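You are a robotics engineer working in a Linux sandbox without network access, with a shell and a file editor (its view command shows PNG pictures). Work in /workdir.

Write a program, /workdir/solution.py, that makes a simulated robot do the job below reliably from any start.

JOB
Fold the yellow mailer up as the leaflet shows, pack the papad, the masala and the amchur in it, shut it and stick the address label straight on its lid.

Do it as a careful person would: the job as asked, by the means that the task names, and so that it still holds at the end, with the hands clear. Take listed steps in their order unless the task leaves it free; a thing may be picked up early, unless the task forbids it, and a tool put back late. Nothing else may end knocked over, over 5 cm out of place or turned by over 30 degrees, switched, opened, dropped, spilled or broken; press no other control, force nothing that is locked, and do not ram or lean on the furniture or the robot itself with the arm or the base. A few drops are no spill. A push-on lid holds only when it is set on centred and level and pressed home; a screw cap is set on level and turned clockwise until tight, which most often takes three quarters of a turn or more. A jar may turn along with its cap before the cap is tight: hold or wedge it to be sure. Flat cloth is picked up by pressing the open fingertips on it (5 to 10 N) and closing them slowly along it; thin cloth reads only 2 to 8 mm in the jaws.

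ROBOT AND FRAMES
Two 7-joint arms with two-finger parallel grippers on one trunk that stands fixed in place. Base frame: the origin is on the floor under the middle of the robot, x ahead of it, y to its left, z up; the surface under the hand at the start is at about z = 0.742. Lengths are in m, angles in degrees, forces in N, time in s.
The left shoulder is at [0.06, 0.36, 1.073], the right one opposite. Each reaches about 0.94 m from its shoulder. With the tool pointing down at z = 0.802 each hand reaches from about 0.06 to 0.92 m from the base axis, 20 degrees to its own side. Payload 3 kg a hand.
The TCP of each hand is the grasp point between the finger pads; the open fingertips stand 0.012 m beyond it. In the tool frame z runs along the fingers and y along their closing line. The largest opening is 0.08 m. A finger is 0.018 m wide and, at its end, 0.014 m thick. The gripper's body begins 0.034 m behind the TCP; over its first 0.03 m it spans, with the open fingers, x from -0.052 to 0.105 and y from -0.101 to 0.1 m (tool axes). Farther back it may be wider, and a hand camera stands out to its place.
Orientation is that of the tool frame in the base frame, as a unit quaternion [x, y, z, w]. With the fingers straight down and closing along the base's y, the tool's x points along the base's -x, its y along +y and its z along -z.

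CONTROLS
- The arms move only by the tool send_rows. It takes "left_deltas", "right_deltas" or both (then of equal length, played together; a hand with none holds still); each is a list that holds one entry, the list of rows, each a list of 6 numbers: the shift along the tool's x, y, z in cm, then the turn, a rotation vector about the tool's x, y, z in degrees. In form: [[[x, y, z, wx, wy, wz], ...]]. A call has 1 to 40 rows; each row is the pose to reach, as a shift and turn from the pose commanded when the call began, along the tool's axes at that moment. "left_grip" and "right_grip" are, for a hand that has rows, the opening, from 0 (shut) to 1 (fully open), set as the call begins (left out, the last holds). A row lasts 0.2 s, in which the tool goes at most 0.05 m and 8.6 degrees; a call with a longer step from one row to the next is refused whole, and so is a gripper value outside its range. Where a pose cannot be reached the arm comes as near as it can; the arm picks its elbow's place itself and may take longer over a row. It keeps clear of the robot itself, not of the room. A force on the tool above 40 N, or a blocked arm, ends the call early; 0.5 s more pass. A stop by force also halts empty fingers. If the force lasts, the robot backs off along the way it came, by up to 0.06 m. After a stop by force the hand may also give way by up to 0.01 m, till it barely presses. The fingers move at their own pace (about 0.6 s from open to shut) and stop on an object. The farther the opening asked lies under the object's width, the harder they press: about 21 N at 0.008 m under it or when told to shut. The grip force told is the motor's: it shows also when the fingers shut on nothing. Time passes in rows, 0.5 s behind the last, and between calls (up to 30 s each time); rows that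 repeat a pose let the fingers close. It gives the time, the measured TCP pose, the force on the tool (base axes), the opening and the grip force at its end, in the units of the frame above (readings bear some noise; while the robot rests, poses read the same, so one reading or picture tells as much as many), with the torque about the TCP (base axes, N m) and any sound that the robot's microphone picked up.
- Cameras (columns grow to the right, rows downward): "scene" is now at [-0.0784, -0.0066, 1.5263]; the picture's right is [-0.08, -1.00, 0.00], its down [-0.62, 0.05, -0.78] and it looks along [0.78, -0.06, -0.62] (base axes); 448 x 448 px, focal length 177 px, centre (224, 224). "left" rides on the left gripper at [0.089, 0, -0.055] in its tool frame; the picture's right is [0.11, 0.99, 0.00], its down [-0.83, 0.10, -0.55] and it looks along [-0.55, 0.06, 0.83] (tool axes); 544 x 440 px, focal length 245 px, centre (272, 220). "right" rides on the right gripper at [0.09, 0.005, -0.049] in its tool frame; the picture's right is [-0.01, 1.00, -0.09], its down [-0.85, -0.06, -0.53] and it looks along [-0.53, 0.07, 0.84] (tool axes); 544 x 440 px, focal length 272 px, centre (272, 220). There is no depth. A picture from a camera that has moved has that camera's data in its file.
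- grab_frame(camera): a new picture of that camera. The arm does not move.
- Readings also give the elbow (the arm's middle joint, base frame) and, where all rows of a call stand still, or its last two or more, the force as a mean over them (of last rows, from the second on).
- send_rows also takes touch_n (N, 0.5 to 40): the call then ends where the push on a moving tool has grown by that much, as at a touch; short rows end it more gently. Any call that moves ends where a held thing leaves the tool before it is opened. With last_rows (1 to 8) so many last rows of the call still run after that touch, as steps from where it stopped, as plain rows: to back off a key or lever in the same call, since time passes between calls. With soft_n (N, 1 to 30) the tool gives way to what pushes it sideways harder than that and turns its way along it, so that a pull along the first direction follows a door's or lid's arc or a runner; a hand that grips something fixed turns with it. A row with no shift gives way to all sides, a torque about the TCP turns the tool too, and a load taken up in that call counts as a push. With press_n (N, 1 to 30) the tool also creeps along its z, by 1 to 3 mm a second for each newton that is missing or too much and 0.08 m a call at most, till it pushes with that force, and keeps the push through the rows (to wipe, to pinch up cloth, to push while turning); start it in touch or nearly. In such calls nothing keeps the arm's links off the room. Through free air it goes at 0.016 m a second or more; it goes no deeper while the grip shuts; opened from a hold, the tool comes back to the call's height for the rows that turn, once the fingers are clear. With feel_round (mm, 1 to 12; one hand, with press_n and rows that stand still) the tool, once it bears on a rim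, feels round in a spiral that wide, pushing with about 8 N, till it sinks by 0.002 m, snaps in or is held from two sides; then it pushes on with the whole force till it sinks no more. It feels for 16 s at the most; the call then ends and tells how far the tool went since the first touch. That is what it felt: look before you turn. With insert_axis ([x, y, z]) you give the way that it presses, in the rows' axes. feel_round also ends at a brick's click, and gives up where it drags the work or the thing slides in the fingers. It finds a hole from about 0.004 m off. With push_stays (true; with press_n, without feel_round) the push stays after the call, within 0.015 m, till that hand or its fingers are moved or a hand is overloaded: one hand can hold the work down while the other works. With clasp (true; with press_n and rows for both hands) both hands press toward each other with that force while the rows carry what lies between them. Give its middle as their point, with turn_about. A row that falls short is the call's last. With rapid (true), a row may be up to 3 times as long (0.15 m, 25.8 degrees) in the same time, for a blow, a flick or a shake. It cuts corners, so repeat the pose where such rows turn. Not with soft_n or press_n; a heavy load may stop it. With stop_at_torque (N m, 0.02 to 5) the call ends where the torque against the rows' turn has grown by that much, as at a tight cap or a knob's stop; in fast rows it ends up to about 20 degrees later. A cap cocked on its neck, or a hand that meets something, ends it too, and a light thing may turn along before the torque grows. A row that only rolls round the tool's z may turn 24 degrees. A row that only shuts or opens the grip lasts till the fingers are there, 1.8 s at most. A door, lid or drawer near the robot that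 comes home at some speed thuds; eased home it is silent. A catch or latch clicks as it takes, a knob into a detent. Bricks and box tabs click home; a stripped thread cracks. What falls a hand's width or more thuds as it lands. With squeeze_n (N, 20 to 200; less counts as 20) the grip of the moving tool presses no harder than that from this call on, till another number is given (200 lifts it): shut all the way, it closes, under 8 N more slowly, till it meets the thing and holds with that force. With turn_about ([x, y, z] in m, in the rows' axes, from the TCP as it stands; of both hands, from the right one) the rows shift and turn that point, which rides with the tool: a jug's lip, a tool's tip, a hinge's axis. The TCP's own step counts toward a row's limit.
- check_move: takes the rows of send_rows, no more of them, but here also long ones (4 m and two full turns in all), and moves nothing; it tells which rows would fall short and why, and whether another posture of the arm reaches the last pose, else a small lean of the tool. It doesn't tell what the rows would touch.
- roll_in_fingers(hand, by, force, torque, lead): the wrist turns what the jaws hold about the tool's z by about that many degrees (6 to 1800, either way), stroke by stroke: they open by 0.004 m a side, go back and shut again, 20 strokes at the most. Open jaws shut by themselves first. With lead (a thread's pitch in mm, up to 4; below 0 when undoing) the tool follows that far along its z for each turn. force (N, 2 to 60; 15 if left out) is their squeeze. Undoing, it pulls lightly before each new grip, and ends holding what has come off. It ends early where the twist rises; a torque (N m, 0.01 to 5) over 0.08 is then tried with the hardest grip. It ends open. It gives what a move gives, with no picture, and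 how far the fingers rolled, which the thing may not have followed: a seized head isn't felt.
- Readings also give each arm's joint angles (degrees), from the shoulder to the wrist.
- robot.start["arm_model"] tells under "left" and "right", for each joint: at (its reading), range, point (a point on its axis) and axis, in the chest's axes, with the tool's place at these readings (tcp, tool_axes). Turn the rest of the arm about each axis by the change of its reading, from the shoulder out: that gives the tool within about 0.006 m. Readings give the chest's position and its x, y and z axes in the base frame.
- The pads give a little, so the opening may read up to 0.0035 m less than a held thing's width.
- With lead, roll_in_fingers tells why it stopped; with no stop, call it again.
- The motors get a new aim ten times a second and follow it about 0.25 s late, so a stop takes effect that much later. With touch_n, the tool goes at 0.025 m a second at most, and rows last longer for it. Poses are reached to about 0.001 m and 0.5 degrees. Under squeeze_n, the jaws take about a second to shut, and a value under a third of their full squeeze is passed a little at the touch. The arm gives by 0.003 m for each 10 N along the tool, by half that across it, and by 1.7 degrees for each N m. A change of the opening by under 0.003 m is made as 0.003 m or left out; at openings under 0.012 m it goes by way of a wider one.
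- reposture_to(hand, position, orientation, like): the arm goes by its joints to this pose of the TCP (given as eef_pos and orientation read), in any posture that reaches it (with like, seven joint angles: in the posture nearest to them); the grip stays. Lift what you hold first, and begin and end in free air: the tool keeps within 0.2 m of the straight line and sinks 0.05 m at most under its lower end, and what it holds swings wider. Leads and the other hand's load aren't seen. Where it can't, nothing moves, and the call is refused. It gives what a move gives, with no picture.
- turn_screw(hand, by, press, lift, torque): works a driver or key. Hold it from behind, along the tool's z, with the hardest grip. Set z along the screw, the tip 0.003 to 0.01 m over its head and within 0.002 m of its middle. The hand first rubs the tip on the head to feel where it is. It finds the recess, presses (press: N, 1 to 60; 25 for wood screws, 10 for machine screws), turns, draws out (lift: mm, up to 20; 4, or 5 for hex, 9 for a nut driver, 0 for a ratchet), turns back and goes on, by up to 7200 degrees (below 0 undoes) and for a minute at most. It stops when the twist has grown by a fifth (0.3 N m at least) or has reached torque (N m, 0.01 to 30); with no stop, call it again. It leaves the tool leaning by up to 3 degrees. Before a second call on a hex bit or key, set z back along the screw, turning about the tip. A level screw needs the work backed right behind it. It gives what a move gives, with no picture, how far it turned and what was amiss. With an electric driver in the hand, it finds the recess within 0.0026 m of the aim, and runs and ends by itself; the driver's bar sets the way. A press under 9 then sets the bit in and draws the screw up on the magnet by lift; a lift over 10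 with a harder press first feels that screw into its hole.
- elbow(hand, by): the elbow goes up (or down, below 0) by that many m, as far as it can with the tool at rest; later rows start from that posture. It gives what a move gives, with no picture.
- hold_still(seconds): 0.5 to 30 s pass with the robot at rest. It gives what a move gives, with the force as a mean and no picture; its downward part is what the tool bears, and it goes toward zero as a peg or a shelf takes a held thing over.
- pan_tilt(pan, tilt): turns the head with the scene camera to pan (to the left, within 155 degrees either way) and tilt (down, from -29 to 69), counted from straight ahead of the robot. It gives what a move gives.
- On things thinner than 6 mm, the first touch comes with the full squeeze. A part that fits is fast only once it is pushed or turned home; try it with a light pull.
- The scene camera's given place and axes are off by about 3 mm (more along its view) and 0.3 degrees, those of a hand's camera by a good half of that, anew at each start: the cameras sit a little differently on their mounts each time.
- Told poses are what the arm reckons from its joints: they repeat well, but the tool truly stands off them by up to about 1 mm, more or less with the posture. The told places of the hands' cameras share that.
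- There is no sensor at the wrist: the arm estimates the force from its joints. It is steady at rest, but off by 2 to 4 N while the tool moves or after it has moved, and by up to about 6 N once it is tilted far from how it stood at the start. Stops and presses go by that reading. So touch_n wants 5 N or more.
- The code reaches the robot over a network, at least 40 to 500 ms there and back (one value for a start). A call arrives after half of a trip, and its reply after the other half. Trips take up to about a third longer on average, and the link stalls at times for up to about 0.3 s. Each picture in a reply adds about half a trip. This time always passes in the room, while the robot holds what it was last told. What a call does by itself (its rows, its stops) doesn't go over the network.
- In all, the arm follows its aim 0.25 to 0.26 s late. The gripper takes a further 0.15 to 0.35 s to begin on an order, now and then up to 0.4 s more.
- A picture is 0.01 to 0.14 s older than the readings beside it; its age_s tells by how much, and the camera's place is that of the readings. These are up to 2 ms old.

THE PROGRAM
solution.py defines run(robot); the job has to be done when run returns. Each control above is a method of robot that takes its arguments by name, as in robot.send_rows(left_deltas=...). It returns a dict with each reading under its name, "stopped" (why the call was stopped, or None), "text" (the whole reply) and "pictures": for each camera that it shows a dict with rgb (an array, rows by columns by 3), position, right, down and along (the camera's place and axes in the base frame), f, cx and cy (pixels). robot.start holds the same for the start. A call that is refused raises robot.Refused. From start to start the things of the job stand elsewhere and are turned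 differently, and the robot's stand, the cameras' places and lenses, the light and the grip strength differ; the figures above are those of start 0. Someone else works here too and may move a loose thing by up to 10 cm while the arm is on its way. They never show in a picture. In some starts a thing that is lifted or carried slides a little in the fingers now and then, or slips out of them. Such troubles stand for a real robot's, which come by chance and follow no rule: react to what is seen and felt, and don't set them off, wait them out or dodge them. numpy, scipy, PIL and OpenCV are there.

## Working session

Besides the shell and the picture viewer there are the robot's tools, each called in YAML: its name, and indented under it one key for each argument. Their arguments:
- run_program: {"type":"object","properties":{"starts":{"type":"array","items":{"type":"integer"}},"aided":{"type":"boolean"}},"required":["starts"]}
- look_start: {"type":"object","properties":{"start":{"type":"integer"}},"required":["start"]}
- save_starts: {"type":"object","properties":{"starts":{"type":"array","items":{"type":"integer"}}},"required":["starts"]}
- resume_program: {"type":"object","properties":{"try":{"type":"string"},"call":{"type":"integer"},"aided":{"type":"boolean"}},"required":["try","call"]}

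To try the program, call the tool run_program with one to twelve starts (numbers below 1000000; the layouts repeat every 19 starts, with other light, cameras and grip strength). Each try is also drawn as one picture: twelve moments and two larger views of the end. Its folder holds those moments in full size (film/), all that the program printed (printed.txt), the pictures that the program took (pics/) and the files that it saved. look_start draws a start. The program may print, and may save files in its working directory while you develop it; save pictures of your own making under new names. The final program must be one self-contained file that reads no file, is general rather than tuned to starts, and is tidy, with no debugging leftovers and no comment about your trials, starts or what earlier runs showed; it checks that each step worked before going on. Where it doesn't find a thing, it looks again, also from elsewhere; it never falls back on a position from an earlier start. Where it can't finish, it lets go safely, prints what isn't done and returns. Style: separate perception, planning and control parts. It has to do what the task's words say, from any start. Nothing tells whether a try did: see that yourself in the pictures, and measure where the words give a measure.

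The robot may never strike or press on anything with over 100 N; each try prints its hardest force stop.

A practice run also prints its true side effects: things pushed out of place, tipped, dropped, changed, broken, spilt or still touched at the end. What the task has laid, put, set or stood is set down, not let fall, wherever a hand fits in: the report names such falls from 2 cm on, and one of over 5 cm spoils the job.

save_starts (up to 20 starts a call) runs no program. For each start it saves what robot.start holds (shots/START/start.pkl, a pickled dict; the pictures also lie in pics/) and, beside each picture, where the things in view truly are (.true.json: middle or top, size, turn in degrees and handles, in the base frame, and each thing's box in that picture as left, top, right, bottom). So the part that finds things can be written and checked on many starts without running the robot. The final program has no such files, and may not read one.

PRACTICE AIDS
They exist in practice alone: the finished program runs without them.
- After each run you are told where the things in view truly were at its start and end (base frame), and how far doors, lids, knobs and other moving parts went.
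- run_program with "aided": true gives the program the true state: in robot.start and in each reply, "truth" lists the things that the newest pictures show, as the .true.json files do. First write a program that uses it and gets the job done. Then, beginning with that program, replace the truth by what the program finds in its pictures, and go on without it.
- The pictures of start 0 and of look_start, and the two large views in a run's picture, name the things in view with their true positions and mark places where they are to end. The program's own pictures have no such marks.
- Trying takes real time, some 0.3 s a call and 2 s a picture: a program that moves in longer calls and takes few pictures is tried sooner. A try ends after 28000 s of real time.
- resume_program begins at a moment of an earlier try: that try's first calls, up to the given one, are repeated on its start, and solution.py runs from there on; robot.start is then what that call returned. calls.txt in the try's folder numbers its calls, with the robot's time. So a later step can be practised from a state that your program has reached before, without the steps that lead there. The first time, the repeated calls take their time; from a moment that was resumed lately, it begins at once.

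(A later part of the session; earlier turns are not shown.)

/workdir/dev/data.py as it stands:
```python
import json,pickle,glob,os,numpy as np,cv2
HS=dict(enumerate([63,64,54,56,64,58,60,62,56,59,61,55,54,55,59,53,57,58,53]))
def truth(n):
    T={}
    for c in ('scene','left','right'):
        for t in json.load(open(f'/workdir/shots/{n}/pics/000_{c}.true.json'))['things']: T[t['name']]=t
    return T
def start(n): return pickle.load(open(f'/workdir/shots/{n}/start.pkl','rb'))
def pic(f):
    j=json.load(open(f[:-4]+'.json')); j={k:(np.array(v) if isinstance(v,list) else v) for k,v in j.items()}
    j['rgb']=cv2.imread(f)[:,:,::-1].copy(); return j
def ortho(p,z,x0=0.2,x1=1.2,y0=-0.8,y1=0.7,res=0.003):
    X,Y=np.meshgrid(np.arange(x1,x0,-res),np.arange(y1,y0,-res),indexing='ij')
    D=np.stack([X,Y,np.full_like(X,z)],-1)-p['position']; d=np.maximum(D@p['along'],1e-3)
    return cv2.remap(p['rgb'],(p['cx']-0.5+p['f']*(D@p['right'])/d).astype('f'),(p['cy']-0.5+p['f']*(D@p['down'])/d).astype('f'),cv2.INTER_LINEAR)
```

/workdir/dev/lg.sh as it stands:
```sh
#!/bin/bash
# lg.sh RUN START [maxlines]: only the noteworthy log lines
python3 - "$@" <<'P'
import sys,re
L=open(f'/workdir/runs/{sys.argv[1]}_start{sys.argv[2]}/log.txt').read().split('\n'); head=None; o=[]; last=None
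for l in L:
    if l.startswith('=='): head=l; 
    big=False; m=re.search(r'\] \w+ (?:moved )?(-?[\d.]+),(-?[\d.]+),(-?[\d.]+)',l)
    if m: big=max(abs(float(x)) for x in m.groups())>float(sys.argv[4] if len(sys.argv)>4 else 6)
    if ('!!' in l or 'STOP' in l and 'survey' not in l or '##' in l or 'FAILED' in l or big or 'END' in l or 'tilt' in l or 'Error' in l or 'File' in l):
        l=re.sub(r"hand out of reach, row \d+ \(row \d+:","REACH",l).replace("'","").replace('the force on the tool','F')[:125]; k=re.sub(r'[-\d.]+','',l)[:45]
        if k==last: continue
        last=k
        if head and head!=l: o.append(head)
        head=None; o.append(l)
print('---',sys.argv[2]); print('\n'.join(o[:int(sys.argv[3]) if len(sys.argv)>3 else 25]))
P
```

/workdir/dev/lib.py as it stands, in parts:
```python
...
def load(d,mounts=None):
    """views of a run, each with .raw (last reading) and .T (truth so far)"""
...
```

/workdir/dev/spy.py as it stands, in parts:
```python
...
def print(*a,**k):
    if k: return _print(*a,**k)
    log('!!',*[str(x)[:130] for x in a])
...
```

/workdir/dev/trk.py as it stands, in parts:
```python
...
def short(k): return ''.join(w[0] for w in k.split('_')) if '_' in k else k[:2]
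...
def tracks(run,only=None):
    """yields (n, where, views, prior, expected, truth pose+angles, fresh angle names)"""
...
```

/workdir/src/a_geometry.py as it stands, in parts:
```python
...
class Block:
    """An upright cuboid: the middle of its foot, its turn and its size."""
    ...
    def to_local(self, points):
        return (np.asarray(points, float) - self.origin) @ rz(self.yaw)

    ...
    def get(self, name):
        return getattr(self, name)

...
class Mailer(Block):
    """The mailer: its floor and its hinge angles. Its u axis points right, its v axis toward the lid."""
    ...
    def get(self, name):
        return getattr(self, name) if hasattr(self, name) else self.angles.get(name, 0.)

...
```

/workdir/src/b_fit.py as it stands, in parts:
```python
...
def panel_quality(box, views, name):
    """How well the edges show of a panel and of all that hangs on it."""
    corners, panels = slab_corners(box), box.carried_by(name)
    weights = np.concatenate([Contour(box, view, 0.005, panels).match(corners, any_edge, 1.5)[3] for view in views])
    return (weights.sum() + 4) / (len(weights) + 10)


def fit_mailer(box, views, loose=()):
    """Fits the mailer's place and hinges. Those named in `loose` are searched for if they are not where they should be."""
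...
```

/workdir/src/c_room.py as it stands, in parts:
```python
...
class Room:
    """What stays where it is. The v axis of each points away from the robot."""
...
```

```bash
cd /workdir && cat src/d_3pack.py; sed -n 1,122p src/a_geometry.py
```

```text
def carton_watch_pose(point, hand, twist=0, height=0.13):
    """A pose from which the hand's camera sees a place on the table from close by."""
    out = point[:2] - shoulder(hand)
    spot = shoulder(hand) + out * min(1, 0.74 / np.linalg.norm(out))
    yaw = bearing(hand, point) / 2 + twist
    return np.array([*spot, point[2] + height, yaw, *(8 * np.array(cs(yaw)))])


def way_round(box, room, hand, pose):
    """From above a pose near the table to the side of the open box, clear of its lid, and as low as can be."""
    s, (u, v, _) = SIGN[hand], box.to_local(pose[:3])
    wide = standing_lid(box).length / 2 + 0.12
    spots = [(u, v)] + [(s * max(abs(u), wide), v), (s * wide, -0.03)] * int(v > -0.03) + [(s * 0.22, -0.056)]
    spots = box.to_base(lift(spots, 0.045))
    if room.feeder.gap(np.linspace(spots[:-1], spots[1:], 9)).min() < 0.08:
        spots[:, 2] += room.feeder.height - 0.015
    last = at(box, (0, 0, 0), 0, (0, -GRIP_LEAN))
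    return [tip_pose(spot, held[3], held[4:]) for spot, held in zip(spots, [pose] * (len(spots) // 2) + [last] * 2)]


def packing_pose(box, back, u, z, v=0., tilt=0., aside=0.):
    """A held carton, whose middle lies `back` beyond the fingertips, with its bottom at u, z in the box."""
    return at(box, (u, v + 0.0017 - back, z + GRIP_HEIGHT), 0, (-tilt, -GRIP_LEAN), (0, aside, 0))


def plan_packing(box, widths, index):
    """The places (u, z, v, tilt, aside) through which a carton goes in.

    The fingers leave no room to set a carton against a wall. So the first goes in right of the middle, the second
    pushes it to the right wall and goes in left of the middle, and the third, tilted, pushes the second to the
    left wall and goes between them.
    """
    width, top = widths[index], CARD + CARTON_HEIGHT
    gap = min((box.length - 0.025 - sum(widths)) / 4, 0.007)
    edge, reach = box.length / 2 - 0.0125 - gap, box.length / 2 - 0.038
    low = max(CARD + 0.0015, box.height - 0.04 - GRIP_HEIGHT)
    over = max(low, top + 0.002 - GRIP_HEIGHT)
    if index == 0:
        return [(reach - width / 2, low)]
    if index == 1:
        u = width / 2 - reach
        return [(u, over), (edge - widths[0] - width / 2, over), (u, over), (u, low)]
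    tilt = np.clip(math.degrees((0.0695 - box.height) / 0.075), 0, 9.5)
    u = max(edge - widths[0] - gap - width, widths[1] - reach + 0.004)
    pushes = [(side, top - 0.0045, 0, tilt, width / 2) for side in (u, widths[1] - edge, widths[1] - edge + gap)]
    return pushes + [((widths[1] - widths[0]) / 2, over + 0.0005)]


LABEL_LEAN = 55                         # the fingers come at the label from aslant, one above it and one below
LABEL_GRIP = 0.0255                     # from the label's middle to the fingertips
LABEL_U = 0.12                          # where the leaflet shows the label, as a share of the mailer's length


def slanted(block, point, roll, drop=0., lean=LABEL_LEAN):
    """The fingers pointing along a block's v axis and down, the hand's camera to one side (roll is 1 or -1)."""
    return at(block, point, 90 * roll, (0, -lean), (0, drop * roll, 0))


def label_pick_way(label, roll, lean):
    return [slanted(label, (0, -LABEL_GRIP - back, 0.003 + z), roll, lean=lean)
            for back, z in ((0.05, 0.12), (0.035, 0), (0, 0), (0, 0.15))]


def label_pose(box, roll, v, z, drop=0.):
    return slanted(box, (LABEL_U * box.length, v, box.height + 0.002 + z), roll, drop)


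def label_lay_way(box, roll):
    """Brings the label's drooping far end to its place on the lid, then lowers the held end about it."""
    free = LABEL_GRIP + LABEL_SIZE[1] / 2 - 0.0005
    arc = [(0.0345 - math.sqrt(free ** 2 - z ** 2) + 0.074 * (0.04 - z), z)
           for z in (0.04, 0.035, 0.03, 0.025, 0.02, 0.016, 0.013)]
    return [label_pose(box, roll, v, z) for v, z in [(-0.02, 0.16), (-0.015, 0.05)] + arc]


def label_frame(box, pose):
    """The origin and the axes of the plane in which the fingers hold the label over the box."""
    across, ahead = rz(box.yaw)[:, 0], tool_axes(pose)[:, 2]
    return tip_of(pose), np.c_[across, ahead, np.cross(across, ahead)]


def label_correction(box, pose, held):
    """What to add to the hand's poses when the label has turned in the fingers."""
    tip, axes = label_frame(box, pose)
    back = turn(-held.yaw * axes[:, 2])
    middle = tip + axes @ (held.x, held.y, 0)
    return pose_of(tip + LABEL_GRIP * axes[:, 1] + back @ (pose[:3] - middle), back @ tool_axes(pose), pose[3]) - pose


def label_place(box):
    return Block(*box.to_base((LABEL_U * box.length, 0, box.height + 0.001)), box.yaw, *LABEL_SIZE)


def label_leave_way(box, roll):
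    """Draws the lower finger out from under the label."""
    return [label_pose(box, roll, v, z, 0.003) for v, z in ((-0.0245, 0.013), (-0.04, 0.013), (-0.06, 0.013), (-0.09, 0.16))]


def dab_pose(box, v, z, lean=0):
    """The left hand's fingertips over the label."""
    return at(box, (LABEL_U * box.length, v, box.height + 0.002 + z), -160, (-0.22 * lean, lean))


def plan_posture(arm, way, obstacles):
    """The joint angles at the first pose from which an arm follows a way best: (cost, joints)."""
    best, tried = (math.inf, None), []
    for turned, swung, rolled, wound in itertools.product((-40, 0, 40), (-50, 0, 50), (-120, -40, 40, 120), (-130, 30)):
        joints = first = arm.reach(way[0], np.array([turned, 30., swung, 125, rolled, 55, wound]))
        if first is None or any(np.abs(first - other).max() < 15 for other in tried):
            continue
        tried.append(first)
        cost = 0
        for pose in way:
            joints = arm.reach(pose, joints)
            if joints is None:
                break
            margin = np.minimum(joints - arm.range[:, 0], arm.range[:, 1] - joints).min()
            gap = min(ball_gap(block, arm.balls(joints)) for block in obstacles)
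            cost = max(cost, (shortfall(margin, 30) / 12) ** 2 + (shortfall(gap, 0.05) / 0.02) ** 2 + (joints[2] / 90) ** 2)
        else:
            best = min(best, (cost, first), key=lambda option: option[0])
    return best


def turning_poses(box, change, height):
    """Both hands' poses, pressing on the rims of the side walls, as the shut box is turned on the spot."""
    return {hand: [at(box.but(yaw=box.yaw + angle), (s * box.length / 2, 0, box.height - 0.001 + height), s * 90, (s * 12, 0))
                   for angle in np.linspace(0, change, 8)] for hand, s in SIGN.items()}


def plan_laying(arm, box, room, roll):
    laying = label_lay_way(box, roll)
    return plan_posture(arm, [laying[0], laying[-1]] + label_leave_way(box, roll)[2:], (room.table, room.feeder, box))


def plan_turning(arm, box, room):
    """How far to turn the box for labelling: the wrist cannot point the fingers straight away from the shoulder."""
    return next((change for change in (0, -15, -25) if plan_laying(arm, box.but(yaw=box.yaw + change), room, 1)[0] < 3), -35)


def plan_label(arm, label, box, room):
    """Which way round the hand takes the label: (cost, roll, way for taking it, posture at the start of that way)."""
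    plans = []
    for roll in (1, -1):
        extra, _ = plan_laying(arm, box, room, roll)
        for lean in (LABEL_LEAN, 42):
            way = label_pick_way(label, roll, lean)
            cost, taking = plan_posture(arm, way, (room.table, room.feeder, box))
            plans.append((cost + extra + (LABEL_LEAN - lean) / 4, roll, way, taking))
    return min(plans, key=lambda plan: plan[0])
"""Folds a roll-end mailer, packs three cartons in it, shuts it and sticks the address label on.

The file has four parts: geometry, perception, planning and control.
Lengths are in metres, angles in degrees, forces in newtons.
"""
import contextlib
import copy
import itertools
import math
import re
from dataclasses import dataclass, field, replace
from functools import partial

import cv2
import numpy as np
from scipy.spatial.distance import cdist
from scipy.spatial.transform import Rotation

# ======================================================================================
# Geometry
# ======================================================================================

HANDS = ('left', 'right')
CAMERAS = HANDS + ('scene',)
OTHER = {'left': 'right', 'right': 'left'}
SIGN = {'left': -1, 'right': 1}     # the side of the mailer (its u axis) on which a hand works
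TIP = 0.0127                        # from the TCP to the end of the fingers
FINGER = 0.014                      # thickness of a finger
JAWS = 0.08                         # widest opening
CARD = 0.003                        # thickness of the mailer's card
RIM = 0.0066                        # width of the strip on top of a double wall
UP = np.array([0., 0., 1.])
DOWN = np.diag([-1., 1., -1.])
SQUARE = np.array([[-1, -1], [1, -1], [1, 1], [-1, 1]]) / 2


def unit(v):
    v = np.asarray(v, float)
    return v / np.maximum(np.linalg.norm(v, axis=-1, keepdims=True), 1e-12)


def cs(angle):
    return math.cos(math.radians(angle)), math.sin(math.radians(angle))


def wrap(angle, period=360):
    return (angle + period / 2) % period - period / 2


def turn(vector):
    """The rotation matrix of a rotation vector given in degrees."""
    size = math.hypot(*vector)
    if size < 1e-9:
        return np.eye(3)
    x, y, z = (part / size for part in vector)
    cross = np.array([[0, -z, y], [z, 0, -x], [-y, x, 0]])
    c, s = cs(size)
    return np.eye(3) + s * cross + (1 - c) * cross @ cross


def rz(angle):
    return turn((0, 0, angle))


def tool_axes(pose):
    """A hand's pose is [x, y, z, yaw, lean toward x, lean toward y]; these are its tool axes."""
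    return turn((-pose[5], pose[4], 0)) @ rz(pose[3]) @ DOWN


def pose_of(position, axes, near_yaw):
    up = -axes[:, 2]
    lean = unit(up[:2]) * math.degrees(math.atan2(math.hypot(*up[:2]), up[2]))
    upright = turn((lean[1], -lean[0], 0)) @ axes @ DOWN
    yaw = math.degrees(math.atan2(upright[1, 0], upright[0, 0]))
    return np.array([*position, near_yaw + wrap(yaw - near_yaw), *lean])


def tip_pose(point, yaw, lean=(0, 0), offset=(0, 0, 0)):
    """The pose that brings the middle of the fingers' end, plus an offset in tool axes, to a point."""
    pose = np.array([0, 0, 0, yaw, *lean], float)
    pose[:3] = point - tool_axes(pose) @ (np.add(offset, (0, 0, TIP)))
    return pose


def tip_of(pose):
    return pose[:3] + tool_axes(pose)[:, 2] * TIP


def shifted(pose, by):
    return pose + np.r_[by, 0, 0, 0]


def raised(pose, by):
    return shifted(pose, by * UP)


def shoulder(hand):
    return np.array([0.06, -0.36 * SIGN[hand]])


def bearing(hand, point):
    """The direction from a shoulder to a point: the yaw at which that hand's wrist is not rolled."""
    x, y = point[:2] - shoulder(hand)
    return math.degrees(math.atan2(y, x))


def lift(flat, z):
    """Points of the plane, at a height."""
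    flat = np.asarray(flat, float)
    return np.concatenate([flat, np.full(flat.shape[:-1] + (1,), z)], -1)


def hand_balls(pose, opening):
    """Balls (middle and radius) that cover a hand."""
    balls = [(0, s * (opening / 2 + y), z, r) for s in (-1, 1) for y, z, r in ((.007, .003, .015), (.017, -.022, .019))]
    balls += [(0, y, -0.066, 0.037) for y in (-0.072, -0.036, 0, 0.036, 0.072)]
    balls += [(-0.04, 0, -0.063, 0.026), (0.055, 0, -0.085, 0.016), (0.094, 0, -0.063, 0.024)]
    balls += [(0, 0, -z, 0.052) for z in (0.13, 0.18, 0.23)]
    balls = np.array(balls)
    balls[:, :3] = balls[:, :3] @ tool_axes(pose).T + pose[:3]
    return balls
```

```bash
cd /workdir && dev/lg.sh 071 17 30;  dev/lg.sh 071 15 30; dev/lg.sh 071 11 30; python3 - <<'P'
exec(open('/workdir/dev/lib.py').read())
for s in (17,9):
    d=pickle.load(open(f'runs/071_start{s}/state11.pkl','rb')); b=Mailer(**d['box']); room=Room(*[Block(**x) for x in d['room']])
    print(s,'feeder',b.to_local(room.feeder.origin).round(3),round(room.feeder.yaw-b.yaw),room.feeder.length,room.feeder.width,room.feeder.height,{k:b.to_local(Block(**c).origin).round(3)[:2].tolist() for k,c in d['cartons'].items()})
P
```

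```text
--- 17
== 1 @26 t=44 make_room
!! While trying to put the amchur aside: the amchur is no longer there
[76] STOP [park+2, make_room+4] in row 3 (left hand): the held thing left the tool; the commanded p
!! While trying to put the amchur aside: stopped in row 3 (left hand): the held thing left the tool; the commanded pose is no
== 9 @258 t=531 roll_side
[295] ## [clicks+3, lock+15] heard click
== 13 @401 t=756 pack
[417] STOP [pack+6] in row 9 (right hand): F passed its limit at 53
!! While trying to pack the amchur: stopped in row 9 (right hand): F passed its limit at 53 N (the readings are f
[421] STOP [withdraw+9] in row 12 (right hand): the held thing left the tool; the commanded
[421] ## [withdraw+9] heard thud
[438] ## [find_carton+4, take+3] right REACH the arm is stretched; short by 0.008 m and 2.0 degrees)
== 18 @556 t=1025 turn_box
[567] watch -1.2,-3.7,11.0 q0.80 lr=80/90 li=99/90 rr=95/90 ri=85/90
== 19 @567 t=1041 take_label
[572] ready -1.6,-3.8,11.2 q0.75 lr=80/90 li=99/90 rr=95/90
!! While trying to take the label: it found no way there; nothing moved
== 22 @618 t=1131 END
--- 15
== 1 @26 t=50 make_room
!! While trying to put the masala aside: the masala is no longer there
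== 9 @253 t=570 roll_side
[286] ## [clicks+3, lock+15] heard click
== 17 @491 t=1017 tuck
[501] STOP [tuck+7] in row 8 (right hand): the held thing left the tool; the commanded 
== 18 @511 t=1057 turn_box
[522] watch 0.1,-1.4,12.6 q0.77 lr=82/90 li=97/90 rr=94/90 ri=85/90
== 19 @522 t=1075 take_label
[527] ready -0.6,-2.0,12.7 q0.77 lr=82/90 li=97/90 rr=94/90
!! While trying to take the label: it found no way there; nothing moved
== 22 @574 t=1176 END
--- 11
== 9 @239 t=499 roll_side
[272] ## [clicks+3, lock+15] heard click
== 18 @501 t=952 turn_box
[512] watch -1.6,0.4,21.6 q0.74 lr=84/90 li=95/90 rr=81/90 ri=98/90
== 19 @512 t=970 take_label
[518] ready -1.1,0.3,21.6 q0.67 lr=84/90 li=95/90 rr=81/90 ri=98/90
== 20 @530 t=1008 lay_label
[538] ## [lay_label+12] left hand out of reach,  row 5 (row 5: the arm is stretched; short by 0.006 m and 0.0 degrees)
[545] ## [lay_label+17] right REACH the arm would meet the other arm; short by 0.024 m and 0.0 degrees)
== 22 @569 t=1070 END
17 feeder [ 0.481 -0.253  0.   ] -65 0.12 0.118 0.075 {'papad': [-0.181, 0.144], 'amchur': [0.09, 0.292], 'masala': [-0.01, 0.334]}
9 feeder [ 0.558 -0.048  0.   ] -57 0.12 0.118 0.075 {'papad': [-0.254, 0.068], 'masala': [-0.14, 0.297], 'amchur': [-0.179, 0.198]}
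```

```bash
cd /workdir && python3 dev/calls.py 071_17 573 596 rj | cut -c1-110; python3 dev/calls.py 071_15 528 550 rj | cut -c1-110;  python3 dev/calls.py 071_11 519 550 lrj | cut -c1-190; python3 dev/calls.py 071_9 500 560 rj | grep -E "label|repos"| cut -c1-110 | head -20
```

```text
L/2 91.9 W/2 55.6 H 57.9
573 take_label+4 r:484.9,-179.1,182.5 F1,-0,-1 w80.0/0 j-140,23,105,145,-25,52,37 f=89 li=99 llw=93 lo=90 lt=8
575 take_label+4 r:487.0,-180.0,182.1 F1,0,1 w80.0/0 j-133,33,102,144,-46,60,-16
577 take_label+13 r:486.4,-180.3,242.2 F0,-1,-1 w80.0/0 j-140,38,113,141,-42,70,-18
578 reposture+5 r:425.7,-223.7,198.4 F2,2,1 w80.0/0 j-67,-46,69,173,120,14,-160
579 take_label+16 r:465.7,-193.6,78.4 F2,-1,2 w28.3/0 j-107,-57,109,160,152,34,-177
580 take_label+18 r:465.4,-194.1,84.0 F2,-1,1 w0.4/19 j-106,-57,108,161,151,33,-177
581 take_label+19 r:465.8,-193.7,228.4 F3,-0,-2 w0.4/19 j-76,-44,67,166,109,17,-156
583 reposture+5 r:468.2,-188.6,274.8 F-0,-0,-0 w0.4/19 j-88,-18,47,136,25,78,-96
586 withdraw+6 r:467.9,-188.5,274.6 F0,-0,-0 w0.4/19 j-88,-18,46,136,25,78,-96
587 withdraw+6 r:468.0,-188.5,274.5 F-0,-1,-0 w0.4/19 j-88,-18,46,136,25,78,-96
588 withdraw+9 r:468.1,-188.8,274.6 F-0,-1,0 w0.4/19 j-88,-18,46,136,25,78,-96
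589 withdraw+9 r:182.4,9.0,270.2 F1,-0,1 w0.4/19 j-68,-34,76,130,32,66,-91
590 reposture+5 r:22.1,-19.8,220.0 F3,-1,0 w0.4/19 j-15,-14,48,149,-137,15,68
591 lay_label+5 r:22.3,-20.1,220.0 F3,-0,-1 w0.4/19 j-15,-14,48,149,-137,15,68
592 lay_label+6 r:21.5,-15.5,110.6 F3,-2,0 w0.4/20 j-14,12,48,150,-144,40,65
596 lay_label+11 r:23.9,-23.2,73.3 F5,-1,0 w0.4/19 j-13,21,47,151,-147,48,65 b=91 lbe=90 rfe=90 ri=85 tf=91
L/2 92.8 W/2 53.8 H 52.8
528 take_label+4 r:435.3,-50.6,182.8 F-1,-0,-0 w79.5/0 j-105,17,87,136,-17,51,38 b=91 f=89 li=97 llw=91 lo=90 
530 take_label+4 r:437.3,-51.0,182.6 F-0,1,0 w79.5/0 j-103,28,89,135,-40,59,-13
532 take_label+13 r:437.3,-51.3,242.1 F-0,-1,-2 w79.5/0 j-113,30,102,132,-37,67,-15
533 reposture+5 r:369.4,-82.7,198.5 F0,-1,-1 w79.5/0 j-82,-46,107,151,123,-13,52
534 take_label+16 r:414.3,-60.8,78.2 F0,-2,-2 w27.7/0 j-94,-76,122,142,139,6,56
535 take_label+18 r:414.3,-60.9,83.4 F1,-1,-3 w0.3/39 j-94,-76,121,142,139,6,56
536 take_label+19 r:414.1,-60.0,228.1 F1,0,-1 w0.3/38 j-88,-44,102,148,116,-11,50
538 reposture+5 r:419.0,-53.4,273.1 F1,-1,-1 w0.3/38 j-73,-27,50,144,48,54,-5
540 reposture+5 r:425.6,-56.5,297.9 F-1,-2,-1 w0.3/38 j-106,-19,81,120,20,85,-24
542 withdraw+6 r:425.6,-56.4,297.8 F-1,-2,-1 w0.3/38 j-105,-19,81,120,21,85,-24
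543 withdraw+6 r:425.6,-56.4,297.8 F-1,-1,-1 w0.3/38 j-106,-19,81,120,20,85,-24
544 withdraw+9 r:425.6,-56.2,297.7 F0,-1,-0 w0.3/38 j-105,-19,81,120,21,85,-24
545 withdraw+9 r:182.0,-5.9,270.2 F-0,-0,1 w0.3/38 j-56,-31,67,136,28,65,-82
546 reposture+5 r:22.3,-20.0,214.6 F-0,-1,-2 w0.3/38 j-0,-12,37,151,-130,18,-119
547 lay_label+5 r:22.0,-20.0,214.8 F0,-2,-2 w0.3/38 j-0,-12,37,151,-130,18,-119
548 lay_label+6 r:22.0,-14.8,104.8 F0,-0,-2 w0.3/38 j1,10,37,150,-141,40,-112
L/2 87.2 W/2 53.3 H 56.0
519 take_label+4 l:-229.6,-40.2,120.2 F1,0,1 w79.9/0 j-28,35,58,124,-44,45,17 r:477.5,19.6,182.9 F-3,-0,-1 w79.7/0 j-64,34,44,101,-22,63,36 b=91 f=89 li=95 llw=90 lo=90 lt=84 l=89 ri=98 rlw=
521 take_label+4 l:-229.6,-40.1,120.1 F-0,2,1 w79.9/0 j-28,35,58,124,-44,45,17 r:479.4,19.2,182.7 F-1,2,-1 w79.7/0 j-69,38,54,102,-39,66,-23
523 take_label+13 l:-229.6,-40.1,120.1 F-1,2,1 w79.9/0 j-28,35,58,124,-44,45,17 r:478.6,19.3,242.6 F-2,0,-2 w79.7/0 j-70,33,56,99,-34,71,-26
524 reposture+5 l:-229.5,-40.2,120.1 F0,1,-0 w79.9/0 j-28,35,58,124,-44,45,17 r:460.1,-52.1,198.1 F-1,1,-2 w79.7/0 j13,7,-39,138,139,23,-57
525 take_label+16 l:-229.7,-40.1,120.1 F1,1,-1 w79.9/0 j-28,35,58,124,-44,45,17 r:471.2,-3.0,77.9 F-2,-2,-0 w27.6/0 j9,33,-34,128,150,38,-56
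526 take_label+18 l:-229.6,-40.1,120.1 F0,0,-1 w79.9/0 j-28,35,58,124,-44,45,17 r:471.0,-2.8,83.5 F-1,2,-3 w0.5/34 j9,32,-34,128,149,37,-55
527 take_label+19 l:-229.5,-40.1,120.1 F-1,1,0 w79.9/0 j-28,35,58,124,-44,45,17 r:471.9,-2.8,228.2 F1,1,-3 w0.5/34 j12,11,-36,129,132,19,-46
528 reposture+5 l:-229.5,-40.1,120.1 F-1,2,-0 w79.9/0 j-28,35,58,124,-44,45,17 r:479.0,19.5,242.0 F-2,1,-1 w0.5/34 j-68,31,53,100,-32,70,-27
530 take_label+25 l:-229.6,-40.1,120.1 F-0,0,0 w79.9/0 j-28,35,58,124,-44,45,17 r:180.5,26.1,269.7 F-2,1,-1 w0.5/34 j-65,24,76,115,-29,65,-51
531 reposture+5 l:-229.6,-40.1,120.1 F-1,2,-1 w79.9/0 j-28,35,58,124,-44,45,17 r:21.3,-19.9,217.9 F-1,2,-2 w0.5/34 j-9,1,29,140,-134,21,-124
532 lay_label+5 l:-78.9,49.3,107.3 F-0,0,-1 w0.0/24 j-2,74,65,66,-46,82,-105 r:21.1,-19.8,217.8 F0,1,-2 w0.5/34 j-9,1,29,140,-133,21,-125
533 lay_label+6 l:-79.0,49.3,107.5 F-1,1,0 w0.0/24 j-2,74,65,66,-46,82,-105 r:20.7,-15.5,107.8 F-1,1,-0 w0.5/34 j-3,19,25,138,-145,36,-115
537 lay_label+11 l:-79.2,50.4,107.5 F-1,1,1 w0.0/25 j-2,74,65,66,-46,82,-105 r:21.1,-23.3,71.5 F-0,3,-0 w0.5/34 j-2,24,24,138,-148,41,-113 M-0,2 t0 lbe=90 tf=90
538 lay_label+12 l:9.1,32.4,89.6 F-1,1,1 w0.0/24 j24,84,59,29,-41,91,-111 r:21.4,-23.3,71.4 F-1,1,-0 w0.5/34 j-2,24,24,138,-148,41,-113 M1,2 t0
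539 lay_label+12 l:10.4,31.9,88.9 F-0,1,-1 w0.0/25 j24,84,59,28,-41,91,-111 r:21.2,-23.2,71.4 F-0,1,-0 w0.5/34 j-2,24,24,138,-148,41,-113 M1,2 t0
540 lay_label+12 l:19.2,22.8,66.1 F0,1,0 w0.0/24 j32,78,25,31,-8,84,-117 r:21.0,-23.1,71.3 F-1,2,-0 w0.5/34 j-2,24,24,138,-148,41,-113 M-0,2 t0
541 lay_label+13 l:20.3,22.8,61.7 F-1,-1,7 w0.0/25 j34,78,18,31,-1,84,-118 r:21.3,-22.9,71.4 F1,2,-1 w0.5/34 j-2,24,24,138,-148,41,-113 M1,2 t0 l=91 tf=88
542 lay_label+17 l:20.1,23.0,61.7 F-1,-1,6 w0.0/25 j34,78,18,30,-1,84,-118 r:20.9,-22.1,73.3 F-1,-0,-0 w6.7/0 j-2,24,24,138,-149,40,-112 M1,2 t0
543 lay_label+17 l:20.1,23.0,61.7 F-1,-0,5 w0.0/24 j34,78,18,30,-1,84,-118 r:20.9,-37.1,73.7 F-0,1,-2 w6.7/0 j-2,22,25,141,-148,42,-111 M1,2 t0
544 lay_label+17 l:20.1,23.0,61.7 F-1,-0,5 w0.0/24 j34,78,18,30,-1,84,-118 r:21.0,-56.5,73.8 F-2,2,-2 w6.7/0 j-2,20,26,144,-148,43,-110 M1,2 t0
545 lay_label+17 l:20.1,23.0,61.7 F-1,-0,6 w0.0/24 j34,78,18,30,-1,84,-118 r:21.0,-73.7,154.9 F-2,2,-2 w6.7/0 j-2,3,26,149,-141,31,-113 M1,2 t0
546 lay_label+17 l:20.1,23.0,61.7 F-1,-1,6 w0.0/25 j34,78,18,30,-1,84,-118 r:21.3,-74.7,162.4 F0,1,-1 w6.7/0 j-3,2,28,149,-140,30,-53 M1,2 t0
547 lay_label+17 l:20.2,23.1,61.7 F-1,-0,6 w0.0/24 j34,78,18,30,-1,84,-118 r:21.2,-74.7,162.4 F-0,1,-1 w6.7/0 j-3,2,28,149,-140,30,-53 M1,2 t0
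548 lay_label+17 l:20.2,23.1,61.7 F-1,-0,6 w0.0/25 j34,78,18,30,-1,84,-118 r:21.2,-74.7,162.4 F0,1,-1 w6.7/0 j-3,2,28,149,-140,30,-53 M1,2 t0
549 lay_label+17 l:20.2,23.1,61.7 F-1,-0,6 w0.0/25 j34,78,18,30,-1,84,-118 r:21.2,-74.7,162.4 F-0,1,-1 w6.7/0 j-3,2,28,149,-140,30,-53 M1,2 t0
550 lay_label+17 l:20.2,23.1,61.7 F-1,-0,6 w0.0/24 j34,78,18,30,-1,84,-118 r:21.2,-74.7,162.4 F0,1,-1 w6.7/0 j-3,2,28,149,-140,30,-53 M1,2 t0
516 reposture+5 r:181.2,-32.2,269.9 F-1,0,-2 w79.8/0 j-81,26,93,125,-32,65,-41
517 reposture+5 r:181.0,-31.3,270.0 F0,-1,-1 w79.8/0 j-83,9,91,126,-14,59,-54
527 reposture+5 r:182.2,1.6,269.6 F1,-1,-1 w79.8/0 j-85,10,94,126,-14,59,-53
528 reposture+5 r:182.3,1.6,269.7 F1,1,-1 w79.8/0 j-81,30,94,125,-35,67,-38
533 take_label+4 r:519.4,31.4,182.2 F0,-1,-2 w79.8/0 j-64,37,45,98,-25,64,36
535 take_label+4 r:522.2,30.2,182.2 F-1,-1,-1 w79.8/0 j-69,40,53,99,-41,67,-23
537 take_label+13 r:521.9,30.4,242.6 F-0,-1,-2 w79.8/0 j-71,36,57,96,-37,73,-26
538 reposture+5 r:467.7,-20.4,197.9 F1,1,-1 w79.8/0 j-52,8,26,135,-141,22,-122
539 take_label+16 r:502.4,15.1,78.3 F-1,-1,-2 w27.6/0 j-48,31,23,124,-150,34,-119
540 take_label+18 r:503.0,14.9,84.9 F-1,-1,-0 w0.5/40 j-48,30,23,124,-150,33,-118
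541 take_label+19 r:502.7,14.7,228.2 F0,-1,-3 w0.5/40 j-46,11,19,126,-134,17,-131
543 reposture+5 r:517.8,22.4,276.5 F0,1,-2 w0.2/40 j-61,11,42,123,-80,42,-76
544 reposture+5 r:521.7,30.7,241.9 F-0,0,-2 w0.2/40 j-69,35,54,96,-34,72,-27
546 take_label+25 r:182.7,0.9,269.5 F1,0,-1 w0.2/40 j-82,17,92,126,-23,61,-47
547 reposture+5 r:20.0,-19.5,222.6 F2,-0,-1 w0.2/40 j-13,-3,36,143,-134,20,-122
548 lay_label+5 r:20.2,-19.7,222.7 F1,-1,-1 w0.2/40 j-13,-3,36,143,-134,20,-122
549 lay_label+6 r:20.5,-14.7,111.8 F2,-0,-1 w0.2/40 j-10,17,35,142,-145,38,-116
553 lay_label+11 r:21.7,-24.0,75.5 F2,-1,0 w0.2/40 j-8,23,34,143,-148,44,-115 lbe=90
554 lay_label+12 r:21.7,-24.0,75.6 F2,-1,0 w0.2/40 j-8,23,34,143,-148,44,-115
555 lay_label+13 r:21.7,-24.0,75.4 F3,-0,-1 w0.2/40 j-8,23,34,143,-148,44,-115
```

```bash
cd /workdir && cat > tmp/pq.py <<'P'
exec(open('/workdir/dev/trk.py').read())
for run in sys.argv[1:]:
    o=[]
    for n,w,views,prior,e,t,A,T in tracks(run):
        if not e: continue
        b,f=fit_mailer(t,views)
        o+=[f'{short(k)}{b.get(k):.0f}:{panel_quality(b,views,k)*100:.0f}' for k in e]
    print(run,*o)
P
export OMP_NUM_THREADS=1; (python3 tmp/pq.py 071_9 071_11 071_2 & python3 tmp/pq.py 071_15 071_17 071_13; wait); cat dev/ed.py; cat dev/dry_stubs.py
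```

```text
071_9 fr12:88 fr81:87 ba29:89 ba81:84 li6:88 rbe82:73 rfe83:71 lbe78:71 lfe80:74 lo90:72 ro90:75 rw93:76 lw91:78 fl80:89 li11:81 li89:92
071_11 fr8:85 fr80:82 ba28:89 ba81:89 li5:88 rbe80:72 rfe82:73 lbe78:71 lfe83:77 lo90:73 ro90:78 rw92:83 lw90:75 fl78:93 li8:85 li90:93
071_2 fr3:90 fr82:72 ba30:90 ba81:87 li2:89 rbe81:80 rfe81:82 lbe79:72 lfe81:68 lo0:89 ro90:53 rw1:81 rw1:80 rw1:85
def sub(f,*pairs):
    f='/workdir/src/'+[x for x in __import__('os').listdir('/workdir/src') if x.startswith(f)][0]; s=open(f).read()
    for a,b in zip(pairs[::2],pairs[1::2]):
        if isinstance(a,tuple): i=s.index(a[0]); j=s.index(a[1],i) if a[1] else len(s); s=s[:i]+b+s[j:]
        else: assert s.count(a)==1,(a,s.count(a)); s=s.replace(a,b)
    open(f,'w').write(s)
def fit_carton(v,c): return c,1
def fit_edges(m,*a,**k): return m,{'a':[1]*99}
def fit_label(views,label,*a): return label,(len(views)>1)*1
def find_held_label(view,ahead): return Block(0,ahead,0,0,1,1,1),1Traceback (most recent call last):
  File "/workdir/tmp/pq.py", line 4, in <module>
    for n,w,views,prior,e,t,A,T in tracks(run):
                                   ~~~~~~^^^^^
  File "<string>", line 24, in tracks
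IndexError: list index out of range
```

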